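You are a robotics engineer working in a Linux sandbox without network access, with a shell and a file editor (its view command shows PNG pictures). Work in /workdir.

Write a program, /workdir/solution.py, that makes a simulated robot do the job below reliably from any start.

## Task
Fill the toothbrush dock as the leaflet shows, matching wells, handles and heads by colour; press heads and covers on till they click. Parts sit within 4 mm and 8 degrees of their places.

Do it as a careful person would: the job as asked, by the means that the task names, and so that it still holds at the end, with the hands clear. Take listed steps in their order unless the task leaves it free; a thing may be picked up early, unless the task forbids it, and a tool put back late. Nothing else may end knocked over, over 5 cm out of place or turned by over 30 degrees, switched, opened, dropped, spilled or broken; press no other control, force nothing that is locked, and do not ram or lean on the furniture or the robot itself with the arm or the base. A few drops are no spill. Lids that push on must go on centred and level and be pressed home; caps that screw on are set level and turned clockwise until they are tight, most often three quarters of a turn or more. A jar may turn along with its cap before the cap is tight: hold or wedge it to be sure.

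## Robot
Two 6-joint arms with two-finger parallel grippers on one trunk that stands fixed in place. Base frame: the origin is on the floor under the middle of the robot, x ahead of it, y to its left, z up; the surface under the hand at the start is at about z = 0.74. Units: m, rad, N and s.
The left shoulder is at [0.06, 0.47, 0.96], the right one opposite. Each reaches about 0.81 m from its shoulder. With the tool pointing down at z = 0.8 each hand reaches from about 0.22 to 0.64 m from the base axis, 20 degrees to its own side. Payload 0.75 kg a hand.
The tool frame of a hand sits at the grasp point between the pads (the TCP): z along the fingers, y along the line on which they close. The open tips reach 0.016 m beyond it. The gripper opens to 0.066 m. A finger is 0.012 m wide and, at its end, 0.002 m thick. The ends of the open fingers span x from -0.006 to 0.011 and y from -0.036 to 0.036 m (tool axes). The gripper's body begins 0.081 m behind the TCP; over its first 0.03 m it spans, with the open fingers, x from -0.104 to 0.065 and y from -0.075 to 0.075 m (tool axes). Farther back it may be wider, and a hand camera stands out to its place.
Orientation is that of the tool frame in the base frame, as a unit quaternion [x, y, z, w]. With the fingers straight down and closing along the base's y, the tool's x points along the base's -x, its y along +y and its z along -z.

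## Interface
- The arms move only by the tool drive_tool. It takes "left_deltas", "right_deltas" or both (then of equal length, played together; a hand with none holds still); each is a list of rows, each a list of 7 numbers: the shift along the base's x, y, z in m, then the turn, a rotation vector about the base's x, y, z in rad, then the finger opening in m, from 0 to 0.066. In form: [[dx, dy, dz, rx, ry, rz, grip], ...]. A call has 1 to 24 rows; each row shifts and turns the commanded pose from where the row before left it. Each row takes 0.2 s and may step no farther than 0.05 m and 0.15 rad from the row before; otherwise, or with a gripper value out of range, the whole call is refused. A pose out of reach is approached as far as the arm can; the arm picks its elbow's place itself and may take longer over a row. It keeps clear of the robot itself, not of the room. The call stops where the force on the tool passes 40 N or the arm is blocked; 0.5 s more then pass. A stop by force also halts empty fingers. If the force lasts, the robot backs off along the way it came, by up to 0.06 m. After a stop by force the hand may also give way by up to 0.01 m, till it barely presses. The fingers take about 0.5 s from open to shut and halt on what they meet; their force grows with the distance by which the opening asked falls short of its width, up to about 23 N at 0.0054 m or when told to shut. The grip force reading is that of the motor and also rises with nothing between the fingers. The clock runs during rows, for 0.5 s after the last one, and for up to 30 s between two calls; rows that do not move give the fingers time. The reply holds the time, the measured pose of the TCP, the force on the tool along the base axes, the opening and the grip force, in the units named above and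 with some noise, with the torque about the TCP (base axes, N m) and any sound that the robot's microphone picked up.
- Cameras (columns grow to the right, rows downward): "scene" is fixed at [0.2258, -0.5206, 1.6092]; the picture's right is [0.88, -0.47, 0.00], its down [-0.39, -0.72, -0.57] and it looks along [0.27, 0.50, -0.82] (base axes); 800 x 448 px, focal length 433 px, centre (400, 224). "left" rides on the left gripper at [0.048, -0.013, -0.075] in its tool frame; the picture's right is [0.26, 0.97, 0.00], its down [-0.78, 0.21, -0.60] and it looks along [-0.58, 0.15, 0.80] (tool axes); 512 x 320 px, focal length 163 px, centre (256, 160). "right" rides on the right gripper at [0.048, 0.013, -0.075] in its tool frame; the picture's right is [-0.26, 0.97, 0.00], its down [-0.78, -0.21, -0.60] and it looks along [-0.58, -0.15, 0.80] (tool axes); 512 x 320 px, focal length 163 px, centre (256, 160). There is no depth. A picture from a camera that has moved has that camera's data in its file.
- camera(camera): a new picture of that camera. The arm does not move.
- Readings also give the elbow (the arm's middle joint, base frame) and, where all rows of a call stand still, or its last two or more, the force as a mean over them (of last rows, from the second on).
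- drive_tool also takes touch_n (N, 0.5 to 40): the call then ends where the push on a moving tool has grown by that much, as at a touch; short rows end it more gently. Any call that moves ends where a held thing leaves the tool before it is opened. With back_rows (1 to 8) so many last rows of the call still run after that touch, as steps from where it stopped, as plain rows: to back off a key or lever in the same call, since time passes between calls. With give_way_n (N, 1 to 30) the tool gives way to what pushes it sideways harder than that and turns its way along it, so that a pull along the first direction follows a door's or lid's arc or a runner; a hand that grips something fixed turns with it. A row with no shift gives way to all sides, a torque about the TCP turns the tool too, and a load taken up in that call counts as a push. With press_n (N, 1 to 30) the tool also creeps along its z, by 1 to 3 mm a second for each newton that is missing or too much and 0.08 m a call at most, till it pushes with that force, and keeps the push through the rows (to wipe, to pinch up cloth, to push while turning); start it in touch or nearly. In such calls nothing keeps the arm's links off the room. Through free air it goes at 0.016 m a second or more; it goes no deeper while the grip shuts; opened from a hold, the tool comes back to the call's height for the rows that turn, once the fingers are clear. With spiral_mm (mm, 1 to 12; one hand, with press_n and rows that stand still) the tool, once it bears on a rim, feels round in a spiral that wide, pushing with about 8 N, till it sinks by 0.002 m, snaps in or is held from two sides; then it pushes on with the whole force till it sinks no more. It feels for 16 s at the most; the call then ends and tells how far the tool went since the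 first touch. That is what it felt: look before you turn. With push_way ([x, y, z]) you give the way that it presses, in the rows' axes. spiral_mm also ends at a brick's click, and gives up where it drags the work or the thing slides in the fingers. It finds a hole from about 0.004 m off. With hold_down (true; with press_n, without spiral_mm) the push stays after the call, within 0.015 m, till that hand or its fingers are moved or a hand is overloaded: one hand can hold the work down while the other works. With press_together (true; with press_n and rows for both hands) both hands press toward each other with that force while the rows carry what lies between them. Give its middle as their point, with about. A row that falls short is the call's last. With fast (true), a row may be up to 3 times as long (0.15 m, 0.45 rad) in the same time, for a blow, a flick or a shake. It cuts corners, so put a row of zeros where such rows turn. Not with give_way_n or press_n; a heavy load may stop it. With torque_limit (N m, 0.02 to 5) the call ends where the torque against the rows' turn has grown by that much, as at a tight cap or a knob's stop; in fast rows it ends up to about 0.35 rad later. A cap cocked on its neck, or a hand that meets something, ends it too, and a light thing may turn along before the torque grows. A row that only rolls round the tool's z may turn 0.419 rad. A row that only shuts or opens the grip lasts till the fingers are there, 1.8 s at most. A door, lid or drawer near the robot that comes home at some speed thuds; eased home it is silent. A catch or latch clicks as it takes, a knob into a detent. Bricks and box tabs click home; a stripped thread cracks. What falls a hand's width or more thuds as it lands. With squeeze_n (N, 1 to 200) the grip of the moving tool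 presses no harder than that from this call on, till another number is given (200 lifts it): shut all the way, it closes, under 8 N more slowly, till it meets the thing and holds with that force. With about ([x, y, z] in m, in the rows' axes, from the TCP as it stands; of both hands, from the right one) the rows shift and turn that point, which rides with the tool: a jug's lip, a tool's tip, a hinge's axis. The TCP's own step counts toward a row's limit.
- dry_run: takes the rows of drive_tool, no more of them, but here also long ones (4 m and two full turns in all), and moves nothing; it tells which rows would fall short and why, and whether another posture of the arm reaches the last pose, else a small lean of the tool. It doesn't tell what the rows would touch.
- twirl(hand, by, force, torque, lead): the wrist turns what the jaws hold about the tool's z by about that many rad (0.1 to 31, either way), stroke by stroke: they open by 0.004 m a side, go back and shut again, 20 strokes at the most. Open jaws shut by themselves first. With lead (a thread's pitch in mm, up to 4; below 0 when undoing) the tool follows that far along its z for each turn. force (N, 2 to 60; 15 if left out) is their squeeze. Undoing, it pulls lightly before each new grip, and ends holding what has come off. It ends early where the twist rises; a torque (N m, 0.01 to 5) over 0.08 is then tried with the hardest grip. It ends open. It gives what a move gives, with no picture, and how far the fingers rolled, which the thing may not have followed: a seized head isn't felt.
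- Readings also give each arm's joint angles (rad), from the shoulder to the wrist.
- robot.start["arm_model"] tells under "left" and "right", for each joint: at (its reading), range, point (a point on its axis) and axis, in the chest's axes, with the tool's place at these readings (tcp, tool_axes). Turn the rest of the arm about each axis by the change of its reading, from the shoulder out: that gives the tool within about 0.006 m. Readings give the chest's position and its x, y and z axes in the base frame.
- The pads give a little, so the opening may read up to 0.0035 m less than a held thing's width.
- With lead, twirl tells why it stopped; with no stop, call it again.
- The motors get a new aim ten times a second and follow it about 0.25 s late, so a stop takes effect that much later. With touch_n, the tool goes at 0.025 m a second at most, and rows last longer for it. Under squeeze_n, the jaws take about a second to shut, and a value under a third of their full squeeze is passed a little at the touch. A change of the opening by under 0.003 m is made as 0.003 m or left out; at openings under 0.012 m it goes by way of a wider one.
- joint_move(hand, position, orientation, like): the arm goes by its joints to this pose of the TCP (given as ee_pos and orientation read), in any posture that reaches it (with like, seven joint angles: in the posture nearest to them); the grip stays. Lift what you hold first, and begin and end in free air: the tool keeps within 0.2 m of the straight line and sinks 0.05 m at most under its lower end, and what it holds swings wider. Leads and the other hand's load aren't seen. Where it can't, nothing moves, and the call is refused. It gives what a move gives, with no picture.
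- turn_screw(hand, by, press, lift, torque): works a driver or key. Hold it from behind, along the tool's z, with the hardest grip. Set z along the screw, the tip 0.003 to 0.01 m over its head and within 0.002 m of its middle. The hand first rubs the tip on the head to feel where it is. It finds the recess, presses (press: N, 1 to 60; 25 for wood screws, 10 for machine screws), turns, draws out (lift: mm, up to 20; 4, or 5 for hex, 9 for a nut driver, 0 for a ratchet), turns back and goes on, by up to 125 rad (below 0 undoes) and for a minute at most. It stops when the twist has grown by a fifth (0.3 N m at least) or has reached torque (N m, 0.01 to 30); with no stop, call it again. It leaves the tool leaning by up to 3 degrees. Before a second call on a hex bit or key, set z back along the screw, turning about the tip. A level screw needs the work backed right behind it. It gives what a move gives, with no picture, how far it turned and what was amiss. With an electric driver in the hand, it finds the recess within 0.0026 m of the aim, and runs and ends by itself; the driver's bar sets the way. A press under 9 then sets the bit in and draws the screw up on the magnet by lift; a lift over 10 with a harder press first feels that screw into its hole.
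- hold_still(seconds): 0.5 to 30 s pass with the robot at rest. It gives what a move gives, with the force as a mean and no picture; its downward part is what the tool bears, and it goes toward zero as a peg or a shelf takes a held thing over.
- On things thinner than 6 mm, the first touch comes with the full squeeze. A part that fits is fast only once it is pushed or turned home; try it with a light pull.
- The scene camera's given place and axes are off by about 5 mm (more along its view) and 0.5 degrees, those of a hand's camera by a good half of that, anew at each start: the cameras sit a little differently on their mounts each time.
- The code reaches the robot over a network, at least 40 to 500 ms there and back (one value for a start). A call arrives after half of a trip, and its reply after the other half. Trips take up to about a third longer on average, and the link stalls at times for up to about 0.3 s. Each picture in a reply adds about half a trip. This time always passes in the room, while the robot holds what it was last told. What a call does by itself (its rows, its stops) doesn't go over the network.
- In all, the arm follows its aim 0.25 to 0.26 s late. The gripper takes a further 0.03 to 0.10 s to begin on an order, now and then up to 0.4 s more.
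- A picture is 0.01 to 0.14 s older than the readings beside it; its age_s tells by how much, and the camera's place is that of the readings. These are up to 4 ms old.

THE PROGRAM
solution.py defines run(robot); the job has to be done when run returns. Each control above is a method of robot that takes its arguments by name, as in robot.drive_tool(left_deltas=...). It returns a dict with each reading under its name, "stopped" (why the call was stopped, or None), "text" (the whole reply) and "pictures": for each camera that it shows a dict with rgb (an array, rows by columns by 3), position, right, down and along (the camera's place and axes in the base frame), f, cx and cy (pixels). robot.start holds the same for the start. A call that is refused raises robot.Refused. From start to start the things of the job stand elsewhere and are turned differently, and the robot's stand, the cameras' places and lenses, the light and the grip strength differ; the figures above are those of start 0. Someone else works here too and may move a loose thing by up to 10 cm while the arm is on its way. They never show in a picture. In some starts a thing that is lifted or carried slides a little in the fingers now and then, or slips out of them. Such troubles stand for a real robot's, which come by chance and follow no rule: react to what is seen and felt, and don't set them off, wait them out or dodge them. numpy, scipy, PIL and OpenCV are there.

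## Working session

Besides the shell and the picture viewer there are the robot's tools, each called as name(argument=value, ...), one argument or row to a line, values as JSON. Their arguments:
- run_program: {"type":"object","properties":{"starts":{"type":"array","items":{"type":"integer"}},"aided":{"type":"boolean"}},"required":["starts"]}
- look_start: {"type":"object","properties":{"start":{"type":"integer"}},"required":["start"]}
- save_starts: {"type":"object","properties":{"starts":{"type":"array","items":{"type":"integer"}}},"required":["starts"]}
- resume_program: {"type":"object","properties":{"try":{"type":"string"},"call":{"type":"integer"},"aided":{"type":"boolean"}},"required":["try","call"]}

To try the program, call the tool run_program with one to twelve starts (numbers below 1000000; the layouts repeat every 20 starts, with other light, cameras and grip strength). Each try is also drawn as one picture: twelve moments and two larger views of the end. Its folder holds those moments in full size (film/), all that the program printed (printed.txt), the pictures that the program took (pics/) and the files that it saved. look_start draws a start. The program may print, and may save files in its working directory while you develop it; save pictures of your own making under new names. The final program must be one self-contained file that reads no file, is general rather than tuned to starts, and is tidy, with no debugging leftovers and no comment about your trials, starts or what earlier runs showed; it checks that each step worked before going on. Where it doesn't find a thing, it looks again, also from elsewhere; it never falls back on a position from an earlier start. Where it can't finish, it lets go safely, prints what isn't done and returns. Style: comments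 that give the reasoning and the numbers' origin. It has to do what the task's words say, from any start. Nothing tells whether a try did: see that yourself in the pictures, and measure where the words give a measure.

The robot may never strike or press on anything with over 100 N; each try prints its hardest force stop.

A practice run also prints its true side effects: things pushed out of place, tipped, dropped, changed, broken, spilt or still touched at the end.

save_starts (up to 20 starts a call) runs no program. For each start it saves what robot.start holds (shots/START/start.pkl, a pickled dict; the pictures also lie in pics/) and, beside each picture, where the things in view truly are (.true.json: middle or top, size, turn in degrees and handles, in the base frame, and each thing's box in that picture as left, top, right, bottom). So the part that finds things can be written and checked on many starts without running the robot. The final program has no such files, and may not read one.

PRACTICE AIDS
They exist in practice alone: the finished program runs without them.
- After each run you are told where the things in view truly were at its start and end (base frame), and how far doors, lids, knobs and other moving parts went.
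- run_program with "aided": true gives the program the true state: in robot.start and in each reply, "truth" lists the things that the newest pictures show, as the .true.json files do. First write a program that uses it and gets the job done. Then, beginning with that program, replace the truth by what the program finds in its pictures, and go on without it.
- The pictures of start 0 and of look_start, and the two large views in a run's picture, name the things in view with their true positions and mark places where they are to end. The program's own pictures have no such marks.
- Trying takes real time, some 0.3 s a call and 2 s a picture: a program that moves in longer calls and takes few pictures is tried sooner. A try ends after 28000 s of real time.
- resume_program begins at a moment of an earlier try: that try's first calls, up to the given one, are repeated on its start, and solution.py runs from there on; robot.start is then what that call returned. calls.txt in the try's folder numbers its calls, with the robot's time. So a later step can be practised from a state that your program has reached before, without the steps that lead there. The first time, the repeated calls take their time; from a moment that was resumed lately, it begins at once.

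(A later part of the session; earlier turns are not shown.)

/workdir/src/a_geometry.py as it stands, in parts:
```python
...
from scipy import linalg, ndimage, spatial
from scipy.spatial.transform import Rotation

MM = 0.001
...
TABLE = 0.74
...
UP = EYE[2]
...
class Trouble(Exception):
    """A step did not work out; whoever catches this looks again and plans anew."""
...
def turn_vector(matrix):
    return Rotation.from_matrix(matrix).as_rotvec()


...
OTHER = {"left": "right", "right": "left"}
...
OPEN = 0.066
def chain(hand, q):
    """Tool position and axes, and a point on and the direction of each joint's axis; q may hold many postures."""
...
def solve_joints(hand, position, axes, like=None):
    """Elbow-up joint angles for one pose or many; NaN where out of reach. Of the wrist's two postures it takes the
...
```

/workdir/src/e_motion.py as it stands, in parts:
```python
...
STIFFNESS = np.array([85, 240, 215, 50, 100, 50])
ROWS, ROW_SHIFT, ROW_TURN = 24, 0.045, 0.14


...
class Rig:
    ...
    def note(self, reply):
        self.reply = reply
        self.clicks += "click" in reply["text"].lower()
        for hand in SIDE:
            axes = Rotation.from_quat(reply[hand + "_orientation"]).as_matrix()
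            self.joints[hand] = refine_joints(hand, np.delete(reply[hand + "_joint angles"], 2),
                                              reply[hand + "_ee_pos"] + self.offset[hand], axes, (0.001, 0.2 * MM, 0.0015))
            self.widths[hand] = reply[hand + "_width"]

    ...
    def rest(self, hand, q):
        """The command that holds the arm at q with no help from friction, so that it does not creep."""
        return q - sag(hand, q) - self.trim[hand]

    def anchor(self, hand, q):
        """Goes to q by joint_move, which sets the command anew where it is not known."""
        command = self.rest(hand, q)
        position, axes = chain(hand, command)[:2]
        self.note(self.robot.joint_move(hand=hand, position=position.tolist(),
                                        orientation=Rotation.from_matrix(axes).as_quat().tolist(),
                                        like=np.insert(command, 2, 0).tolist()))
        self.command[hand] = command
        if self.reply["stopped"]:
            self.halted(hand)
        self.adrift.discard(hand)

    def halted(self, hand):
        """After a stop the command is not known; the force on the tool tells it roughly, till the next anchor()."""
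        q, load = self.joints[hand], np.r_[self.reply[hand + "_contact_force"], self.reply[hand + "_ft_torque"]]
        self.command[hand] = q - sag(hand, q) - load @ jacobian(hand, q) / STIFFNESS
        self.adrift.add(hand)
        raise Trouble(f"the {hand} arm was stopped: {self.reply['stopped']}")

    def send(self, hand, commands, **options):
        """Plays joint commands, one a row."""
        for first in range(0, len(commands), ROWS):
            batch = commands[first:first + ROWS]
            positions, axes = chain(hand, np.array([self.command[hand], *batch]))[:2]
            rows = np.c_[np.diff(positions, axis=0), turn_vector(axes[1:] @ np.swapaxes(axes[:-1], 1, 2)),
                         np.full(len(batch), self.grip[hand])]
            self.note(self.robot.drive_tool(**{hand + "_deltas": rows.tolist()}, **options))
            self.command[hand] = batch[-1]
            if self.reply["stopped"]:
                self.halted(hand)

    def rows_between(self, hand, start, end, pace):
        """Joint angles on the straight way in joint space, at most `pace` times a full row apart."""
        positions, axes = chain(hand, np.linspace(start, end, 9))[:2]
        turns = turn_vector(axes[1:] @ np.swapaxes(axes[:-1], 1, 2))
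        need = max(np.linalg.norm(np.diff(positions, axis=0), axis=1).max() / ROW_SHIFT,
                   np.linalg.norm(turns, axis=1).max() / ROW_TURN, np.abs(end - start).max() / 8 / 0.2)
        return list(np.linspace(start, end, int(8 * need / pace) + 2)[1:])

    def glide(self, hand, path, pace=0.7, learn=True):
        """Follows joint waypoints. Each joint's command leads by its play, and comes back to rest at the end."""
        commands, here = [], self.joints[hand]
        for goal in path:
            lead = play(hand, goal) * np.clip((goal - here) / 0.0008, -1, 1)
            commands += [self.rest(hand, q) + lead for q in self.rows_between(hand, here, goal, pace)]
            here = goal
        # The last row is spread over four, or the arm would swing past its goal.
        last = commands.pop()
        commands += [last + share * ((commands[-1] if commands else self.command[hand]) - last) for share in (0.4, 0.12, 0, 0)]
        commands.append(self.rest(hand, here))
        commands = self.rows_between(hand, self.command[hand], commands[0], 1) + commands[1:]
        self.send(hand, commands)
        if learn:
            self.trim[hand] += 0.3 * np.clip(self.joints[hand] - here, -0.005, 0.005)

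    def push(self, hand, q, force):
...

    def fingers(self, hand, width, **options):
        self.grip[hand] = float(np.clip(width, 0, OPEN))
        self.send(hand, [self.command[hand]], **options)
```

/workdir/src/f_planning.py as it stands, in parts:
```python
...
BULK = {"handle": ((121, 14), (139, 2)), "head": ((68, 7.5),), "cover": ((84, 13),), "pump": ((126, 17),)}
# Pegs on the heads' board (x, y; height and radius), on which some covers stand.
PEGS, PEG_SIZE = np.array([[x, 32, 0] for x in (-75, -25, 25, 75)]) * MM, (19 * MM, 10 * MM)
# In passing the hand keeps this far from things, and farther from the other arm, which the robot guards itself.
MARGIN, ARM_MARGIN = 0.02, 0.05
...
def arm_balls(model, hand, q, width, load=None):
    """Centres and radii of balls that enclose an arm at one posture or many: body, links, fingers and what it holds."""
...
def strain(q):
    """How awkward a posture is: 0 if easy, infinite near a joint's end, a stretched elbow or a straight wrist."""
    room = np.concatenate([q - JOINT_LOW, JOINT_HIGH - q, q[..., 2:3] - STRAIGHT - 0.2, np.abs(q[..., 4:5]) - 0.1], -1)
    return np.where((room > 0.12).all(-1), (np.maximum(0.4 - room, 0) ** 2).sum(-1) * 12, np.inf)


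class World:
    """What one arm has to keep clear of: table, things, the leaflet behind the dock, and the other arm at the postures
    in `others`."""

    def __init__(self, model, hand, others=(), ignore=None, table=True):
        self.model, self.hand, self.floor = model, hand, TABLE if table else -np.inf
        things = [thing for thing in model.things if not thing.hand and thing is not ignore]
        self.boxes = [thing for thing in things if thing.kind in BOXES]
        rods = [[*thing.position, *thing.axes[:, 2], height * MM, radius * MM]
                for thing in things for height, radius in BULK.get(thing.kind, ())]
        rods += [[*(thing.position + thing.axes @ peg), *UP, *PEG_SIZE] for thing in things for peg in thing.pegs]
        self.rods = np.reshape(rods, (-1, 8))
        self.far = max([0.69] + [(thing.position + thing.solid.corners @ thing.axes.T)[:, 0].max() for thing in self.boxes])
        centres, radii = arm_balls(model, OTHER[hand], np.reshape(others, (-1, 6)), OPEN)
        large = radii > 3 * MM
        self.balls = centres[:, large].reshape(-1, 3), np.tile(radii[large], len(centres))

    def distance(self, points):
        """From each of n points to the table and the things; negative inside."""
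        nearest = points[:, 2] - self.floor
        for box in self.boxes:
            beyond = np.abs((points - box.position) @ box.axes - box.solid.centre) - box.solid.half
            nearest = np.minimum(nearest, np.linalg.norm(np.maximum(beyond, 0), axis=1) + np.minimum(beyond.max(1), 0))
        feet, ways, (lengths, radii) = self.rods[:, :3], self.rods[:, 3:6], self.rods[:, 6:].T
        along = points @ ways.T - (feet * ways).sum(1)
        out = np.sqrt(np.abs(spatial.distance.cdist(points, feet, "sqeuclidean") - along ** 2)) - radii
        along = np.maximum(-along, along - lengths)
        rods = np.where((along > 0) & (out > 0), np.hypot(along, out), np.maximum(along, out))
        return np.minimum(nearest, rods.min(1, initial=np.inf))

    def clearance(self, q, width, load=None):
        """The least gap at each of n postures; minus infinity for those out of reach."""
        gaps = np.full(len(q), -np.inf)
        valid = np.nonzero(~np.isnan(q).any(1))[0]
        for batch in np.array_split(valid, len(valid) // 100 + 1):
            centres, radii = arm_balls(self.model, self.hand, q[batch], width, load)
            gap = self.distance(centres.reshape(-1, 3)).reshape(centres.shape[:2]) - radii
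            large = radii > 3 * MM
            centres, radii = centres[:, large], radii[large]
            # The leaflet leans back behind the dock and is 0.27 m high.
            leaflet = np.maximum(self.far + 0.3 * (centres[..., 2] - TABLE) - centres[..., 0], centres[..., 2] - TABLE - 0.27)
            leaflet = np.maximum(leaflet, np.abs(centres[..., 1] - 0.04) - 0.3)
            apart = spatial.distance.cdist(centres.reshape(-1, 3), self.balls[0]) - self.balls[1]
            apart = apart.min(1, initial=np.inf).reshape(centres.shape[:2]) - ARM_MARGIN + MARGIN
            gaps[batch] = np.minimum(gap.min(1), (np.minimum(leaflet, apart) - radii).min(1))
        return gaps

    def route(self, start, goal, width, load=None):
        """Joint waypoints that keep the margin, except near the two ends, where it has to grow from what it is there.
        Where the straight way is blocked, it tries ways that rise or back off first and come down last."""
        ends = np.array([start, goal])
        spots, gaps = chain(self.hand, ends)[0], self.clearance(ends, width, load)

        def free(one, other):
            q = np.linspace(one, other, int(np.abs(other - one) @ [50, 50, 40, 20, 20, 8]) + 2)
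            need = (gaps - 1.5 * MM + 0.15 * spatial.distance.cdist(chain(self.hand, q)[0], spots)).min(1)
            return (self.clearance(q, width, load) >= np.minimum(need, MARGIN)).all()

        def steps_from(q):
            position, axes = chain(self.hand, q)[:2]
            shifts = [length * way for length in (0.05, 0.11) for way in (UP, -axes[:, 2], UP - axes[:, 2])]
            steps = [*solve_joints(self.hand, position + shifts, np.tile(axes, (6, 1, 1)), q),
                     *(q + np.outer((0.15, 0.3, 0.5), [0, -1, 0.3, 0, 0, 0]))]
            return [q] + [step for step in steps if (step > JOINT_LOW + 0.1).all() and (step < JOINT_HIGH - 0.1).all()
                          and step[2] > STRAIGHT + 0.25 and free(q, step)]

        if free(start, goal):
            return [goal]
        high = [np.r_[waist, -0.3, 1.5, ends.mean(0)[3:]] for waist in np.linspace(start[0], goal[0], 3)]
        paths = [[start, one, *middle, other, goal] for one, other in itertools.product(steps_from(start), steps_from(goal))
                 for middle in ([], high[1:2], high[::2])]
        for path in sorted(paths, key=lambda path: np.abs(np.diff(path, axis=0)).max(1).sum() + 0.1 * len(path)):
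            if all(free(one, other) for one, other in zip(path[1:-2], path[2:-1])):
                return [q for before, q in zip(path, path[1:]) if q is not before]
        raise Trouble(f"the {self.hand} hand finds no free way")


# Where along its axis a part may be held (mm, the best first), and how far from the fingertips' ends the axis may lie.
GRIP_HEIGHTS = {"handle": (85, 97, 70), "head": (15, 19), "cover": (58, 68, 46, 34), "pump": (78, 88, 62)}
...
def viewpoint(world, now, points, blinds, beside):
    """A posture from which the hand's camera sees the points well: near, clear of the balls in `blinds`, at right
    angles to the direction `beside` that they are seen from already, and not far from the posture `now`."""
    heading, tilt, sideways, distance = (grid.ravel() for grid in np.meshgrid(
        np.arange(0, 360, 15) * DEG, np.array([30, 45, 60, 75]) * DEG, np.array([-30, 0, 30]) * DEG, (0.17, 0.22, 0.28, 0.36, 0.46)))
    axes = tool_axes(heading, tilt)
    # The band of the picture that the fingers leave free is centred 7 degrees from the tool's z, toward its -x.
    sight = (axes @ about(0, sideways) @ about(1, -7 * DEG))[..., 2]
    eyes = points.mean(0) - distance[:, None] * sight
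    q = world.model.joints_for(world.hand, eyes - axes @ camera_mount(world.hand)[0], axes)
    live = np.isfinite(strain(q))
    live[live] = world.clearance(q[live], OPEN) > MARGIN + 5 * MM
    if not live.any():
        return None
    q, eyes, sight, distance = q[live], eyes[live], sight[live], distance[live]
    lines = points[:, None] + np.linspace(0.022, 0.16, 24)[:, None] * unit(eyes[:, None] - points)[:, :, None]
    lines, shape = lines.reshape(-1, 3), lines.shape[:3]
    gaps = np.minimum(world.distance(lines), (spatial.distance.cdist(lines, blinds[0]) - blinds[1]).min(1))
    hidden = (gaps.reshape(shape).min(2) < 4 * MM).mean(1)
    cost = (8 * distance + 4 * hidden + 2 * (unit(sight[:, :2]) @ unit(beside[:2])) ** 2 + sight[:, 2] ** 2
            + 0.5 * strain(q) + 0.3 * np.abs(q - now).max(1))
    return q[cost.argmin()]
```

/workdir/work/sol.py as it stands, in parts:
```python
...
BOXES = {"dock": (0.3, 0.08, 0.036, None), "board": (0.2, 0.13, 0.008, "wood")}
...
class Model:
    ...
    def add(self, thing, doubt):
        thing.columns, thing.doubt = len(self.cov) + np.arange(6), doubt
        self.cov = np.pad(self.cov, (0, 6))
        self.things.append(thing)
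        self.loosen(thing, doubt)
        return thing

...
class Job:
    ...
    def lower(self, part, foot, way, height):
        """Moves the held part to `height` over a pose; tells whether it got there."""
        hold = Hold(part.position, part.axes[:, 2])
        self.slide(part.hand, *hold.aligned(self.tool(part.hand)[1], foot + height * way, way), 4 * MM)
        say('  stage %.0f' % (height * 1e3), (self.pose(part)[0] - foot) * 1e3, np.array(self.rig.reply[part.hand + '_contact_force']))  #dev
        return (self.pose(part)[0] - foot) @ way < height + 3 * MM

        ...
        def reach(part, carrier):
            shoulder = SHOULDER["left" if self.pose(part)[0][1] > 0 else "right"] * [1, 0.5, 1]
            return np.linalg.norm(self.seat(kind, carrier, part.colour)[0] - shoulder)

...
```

```bash
cd /workdir && cp -r src work/src_ctx3 && python3 - <<'E'
import re
p='src/e_motion.py'; s=open(p).read()
s=s.replace('''        self.clicks += "click" in reply["text"].lower()
''','''        self.clicks += any(sound in str(reply.get("heard")) for sound in ("snap", "click"))
''')
old=s[s.index('    def anchor(self'):s.index('    def rows_between')]
new='''    def anchor(self, hand, q):
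        """Goes to q by joint_move, which also sets the command anew."""
        command = self.rest(hand, q)
        position, axes = chain(hand, command)[:2]
        self.accept(hand, command, self.robot.joint_move(
            hand=hand, position=position.tolist(), orientation=Rotation.from_matrix(axes).as_quat().tolist(),
            like=np.insert(command, 2, 0).tolist()))
        self.adrift.discard(hand)

    def accept(self, hand, command, reply):
        """Notes a move's reply. A move that was cut short leaves the command about where the tool is."""
        self.note(reply)
        self.command[hand] = command
        if reply["stopped"] or "out of reach" in reply["text"]:
            self.command[hand] = self.joints[hand]
            self.adrift.add(hand)
            raise Trouble(f"the {hand} arm fell short: {reply['stopped'] or 'out of reach'}")

    def send(self, hand, commands):
        """Plays joint commands, one a row, with more rows between those that lie too far apart."""
        commands = [q for leg in zip([self.command[hand], *commands], commands) for q in self.rows_between(hand, *leg, 1)]
        for first in range(0, len(commands), ROWS):
            batch = commands[first:first + ROWS]
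            positions, axes = chain(hand, np.array([self.command[hand], *batch]))[:2]
            rows = np.c_[np.diff(positions, axis=0), turn_vector(axes[1:] @ np.swapaxes(axes[:-1], 1, 2)),
                         np.full(len(batch), self.grip[hand])]
            self.accept(hand, batch[-1], self.robot.drive_tool(**{hand + "_deltas": rows.tolist()}))

'''
s=s.replace(old,new)
s=s.replace('''        commands.append(self.rest(hand, here))
        commands = self.rows_between(hand, self.command[hand], commands[0], 1) + commands[1:]
        self.send(hand, commands)
        if learn:
            self.trim[hand] += 0.3 * np.clip(self.joints[hand] - here, -0.005, 0.005)
''','''        self.send(hand, commands + [self.rest(hand, here)])
        if learn:
            self.trim[hand] += 0.3 * np.clip(self.joints[hand] - here, -0.005, 0.005)

    def follow(self, hand, path):
        """Follows joint waypoints through free air. Rows cannot steer the wrist through its straight posture, where
        two of its axes coincide, so joint_move crosses that."""
        stretch = []
        for start, end in zip([self.joints[hand], *path], path):
            if start[4] * end[4] < 0:
                shares = (start[4] - np.sign(start[4]) * np.array([1, -1]) * WRIST_BAND) / (start[4] - end[4])
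                near, far = start + np.outer(np.clip(shares, 0, 1), end - start)
                self.glide(hand, stretch + [near])
                self.anchor(hand, far)
                stretch = []
            stretch.append(end)
        self.glide(hand, stretch)
        if np.abs(self.joints[hand] - path[-1]).max() > 0.1:
            self.adrift.add(hand)
            raise Trouble(f"the {hand} arm went astray")
''')
s=s.replace('''    def fingers(self, hand, width, **options):
        self.grip[hand] = float(np.clip(width, 0, OPEN))
        self.send(hand, [self.command[hand]], **options)''','''    def fingers(self, hand, width):
        self.grip[hand] = float(np.clip(width, 0, OPEN))
        self.send(hand, [self.command[hand]])''')
s=s.replace('''ROWS, ROW_SHIFT, ROW_TURN = 24, 0.045, 0.14
''','''# drive_tool's limits, less a tenth.
ROWS, ROW_SHIFT, ROW_TURN = 24, 0.045, 0.135
WRIST_BAND = 0.17
''')
open(p,'w').write(s)

p='src/f_planning.py'; s=open(p).read()
s=s.replace('''# Pegs on the heads' board (x, y; height and radius), on which some covers stand.
PEGS, PEG_SIZE = np.array([[x, 32, 0] for x in (-75, -25, 25, 75)]) * MM, (19 * MM, 10 * MM)
''','''# The heads' board has a row of pegs for covers and a row of pins for heads (x, y, height and radius in mm).
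PEGS = np.array([[x, *rest] for x in (-75, -25, 25, 75) for rest in ((32, 19, 10), (-32, 26, 2))]) * MM
''')
old=s[s.index('class World:'):s.index('# Where along its axis a part may be held')]
new='''class World:
    """What one arm has to keep clear of: the table, the things but those in `ignore`, what stands round the work, and
    the other arm at the postures in `others`."""

    def __init__(self, model, hand, others=(), ignore=(), extra=()):
        self.model, self.hand = model, hand
        things = [thing for thing in (*model.things, *extra) if not thing.hand and thing not in ignore]
        self.boxes = [thing for thing in things if thing.kind in BOXES]
        rods = [[*thing.position, *thing.axes[:, 2], height * MM, radius * MM]
                for thing in things for height, radius in BULK.get(thing.kind, ())]
        rods += [[*(thing.position + thing.axes[:, :2] @ peg[:2]), *UP, *peg[2:]] for thing in things for peg in thing.pegs]
        self.rods = np.reshape(rods, (-1, 8))
        # The leaflet and other things stand behind the work, which therefore tells how far the table is free.
        corners = np.concatenate([[[0.69, 0, 0], [0.61, 1, 0]]]
                                 + [thing.position + thing.solid.corners @ thing.axes.T for thing in model.things if not thing.hand])
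        self.far, self.far_aside = corners[:, 0].max(), corners[np.abs(corners[:, 1]) > 0.27, 0].max()
        load = next((thing for thing in model.things if thing.hand == OTHER[hand]), None)
        centres, radii = arm_balls(model, OTHER[hand], np.reshape(others, (-1, 6)), OPEN, load)
        large = radii > 3 * MM
        self.balls = centres[:, large].reshape(-1, 3), np.tile(radii[large], len(centres))

    def distance(self, points):
        """From each of n points to the things; negative inside."""
        nearest = np.full(len(points), np.inf)
        for box in self.boxes:
            beyond = np.abs((points - box.position) @ box.axes - box.solid.centre) - box.solid.half
            nearest = np.minimum(nearest, np.linalg.norm(np.maximum(beyond, 0), axis=1) + np.minimum(beyond.max(1), 0))
        feet, ways, (lengths, radii) = self.rods[:, :3], self.rods[:, 3:6], self.rods[:, 6:].T
        along = points @ ways.T - (feet * ways).sum(1)
        out = np.sqrt(np.abs(spatial.distance.cdist(points, feet, "sqeuclidean") - along ** 2)) - radii
        along = np.maximum(-along, along - lengths)
        rods = np.where((along > 0) & (out > 0), np.hypot(along, out), np.maximum(along, out))
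        return np.minimum(nearest, rods.min(1, initial=np.inf))

    def room(self, points):
        """From each point to the table, the robot's own deck (to x = 0.22, 0.1 m high, as dry_run tells), the leaflet
        (0.27 m high and leaning back), and a layer of 0.12 m beside the leaflet where other things may lie."""
        x, y, height = np.moveaxis(points - TABLE * UP, -1, 0)
        deck = np.maximum(x - 0.22, height - 0.1)
        leaflet = np.maximum.reduce([self.far + 0.3 * height - x, height - 0.27, np.abs(y) - 0.33])
        beside = np.maximum.reduce([self.far_aside + 0.02 - x, height - 0.12, 0.29 - np.abs(y)])
        return np.minimum.reduce([height, deck, leaflet, beside])

    def apart(self, centres, radii):
        """From the balls of each posture to the other arm, less what its margin exceeds the usual one by."""
        centres, radii = centres[:, radii > 3 * MM], radii[radii > 3 * MM]
        gaps = spatial.distance.cdist(centres.reshape(-1, 3), self.balls[0]) - self.balls[1]
        return (gaps.min(1, initial=np.inf).reshape(centres.shape[:2]) - radii).min(1) - ARM_MARGIN + MARGIN

    def clearance(self, q, width, load=None):
        """The least gap at each of n postures; minus infinity for those out of reach."""
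        gaps = np.full(len(q), -np.inf)
        valid = np.nonzero(~np.isnan(q).any(1))[0]
        for batch in np.array_split(valid, len(valid) // 100 + 1):
            centres, radii = arm_balls(self.model, self.hand, q[batch], width, load)
            gap = np.minimum(self.distance(centres.reshape(-1, 3)).reshape(centres.shape[:2]), self.room(centres)) - radii
            gaps[batch] = np.minimum(gap.min(1), self.apart(centres, radii))
        return gaps

    def route(self, start, goal, width, load, rng):
        """Joint waypoints that keep the margin, except near the two ends, where it has to grow from what it is there;
        None if there are none. They are chosen among postures above and behind the ends and some random high ones."""
        ends = np.array([start, goal])
        spots, axes = chain(self.hand, ends)[:2]
        gaps = self.clearance(ends, width, load)

        def roomy(q):
            need = (gaps - 1.5 * MM + 0.15 * spatial.distance.cdist(chain(self.hand, q)[0], spots)).min(1)
            return self.clearance(q, width, load) >= np.minimum(need, MARGIN)

        def free(one, other):
            return roomy(np.linspace(one, other, int(np.abs(other - one) @ [50, 50, 40, 20, 20, 8]) + 2)).all()

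        if free(start, goal):
            return [goal]
        nodes = []
        for q, spot, tool in zip(ends, spots, axes):
            shifts = [length * way for length in (0.04, 0.08, 0.14) for way in (UP, -tool[:, 2], UP - tool[:, 2])]
            nodes += [*solve_joints(self.hand, spot + shifts, np.tile(tool, (9, 1, 1)), q),
                      *(q + np.outer((0.15, 0.3, 0.5), [0, -1, 0.3, 0, 0, 0]))]
            nodes += [np.r_[waist, -0.4, 1.6, q[3:]] for waist in np.linspace(start[0], goal[0], 3)]
        nodes += list(start + rng.random((30, 1)) * (goal - start) + [0, -0.4, 0, 0, 0, 0] + 0.3 * rng.normal(size=(30, 6)))
        nodes = np.array(nodes)[np.isfinite(strain(np.array(nodes)))]
        nodes = np.concatenate([ends, nodes[roomy(nodes)]])
        lengths = spatial.distance.cdist(nodes, nodes, "chebyshev") + 0.1
        checked = set()
        for _ in range(400):
            onward = csgraph.dijkstra(lengths, indices=1, return_predecessors=True)[1]
            if onward[0] < 0:
                break
            path = [0]
            while path[-1] != 1:
                path.append(onward[path[-1]])
            for one, other in zip(path, path[1:]):
                if (one, other) not in checked and not free(nodes[one], nodes[other]):
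                    lengths[one, other] = lengths[other, one] = np.inf
                    break
                checked.add((one, other))
            else:
                return list(nodes[path[1:]])
        return None


'''
s=s.replace(old,new)
s=s.replace('''    gaps = np.minimum(world.distance(lines), (spatial''','''    gaps = np.minimum(world.distance(lines), (spatial''')
open(p,'w').write(s)
p='src/a_geometry.py'; s=open(p).read()
s=s.replace('from scipy.spatial.transform import Rotation','from scipy.sparse import csgraph\nfrom scipy.spatial.transform import Rotation')
open(p,'w').write(s)
E
cd work; python3 - <<'E'
import pickle,numpy as np
from dv import *
np.set_printoptions(precision=1,suppress=True)
for i in range(8):
    try: m=pickle.load(open(f'm{i}.pkl','rb'))
    except Exception as e: print(i,e); continue
    for b in m.things:
        if b.kind=='board':
            sp=np.array([(h.position-b.position)@b.axes for h in m.things if h.kind=='head'])*1e3
            if (np.abs(sp[:,1])<60).all(): print(i,sp[:,:2].ravel())
E
```

```text
0 [-547.2   36.4 -647.4   38.1 -496.7   36.3 -597.2   37.2]
0 [ 24.6  31.8 -75.6  31.7  75.1  32.6 -25.4  31.7]
1 [ 24.7  31.7 -75.5  31.5  74.8  31.7 -25.5  31.6]
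2 [ 25.   31.7 -74.8  31.7  75.1  31.8 -24.8  31.8]
2 [-554.9   -4.5 -653.7  -19.7 -505.5    3.2 -604.2  -12.1]
3 [ 24.9  31.7 -75.4  31.4  75.1  31.6 -24.8  31.6]
3 [-535.9  -35.9 -635.   -51.  -486.2  -28.7 -585.1  -43.4]
4 [ 25.   31.6 -75.3  31.4  75.   31.5 -24.8  31.5]
4 [-539.7  -31.4 -639.1  -44.4 -490.1  -25.1 -589.   -37.9]
5 [-547.2   18.8 -647.4   18.6 -496.9   18.9 -597.4   18.6]
5 [ 25.   31.5 -75.1  31.4  75.3  31.5 -25.2  31.4]
6 [ 25.3  31.5 -75.   31.3  75.3  31.6 -24.9  31.3]
6 [-557.2  -27.6 -655.9  -45.6 -508.   -18.8 -606.6  -36.8]
7 [ 25.4  31.7 -74.8  31.3  75.3  31.6 -24.8  31.4]
```

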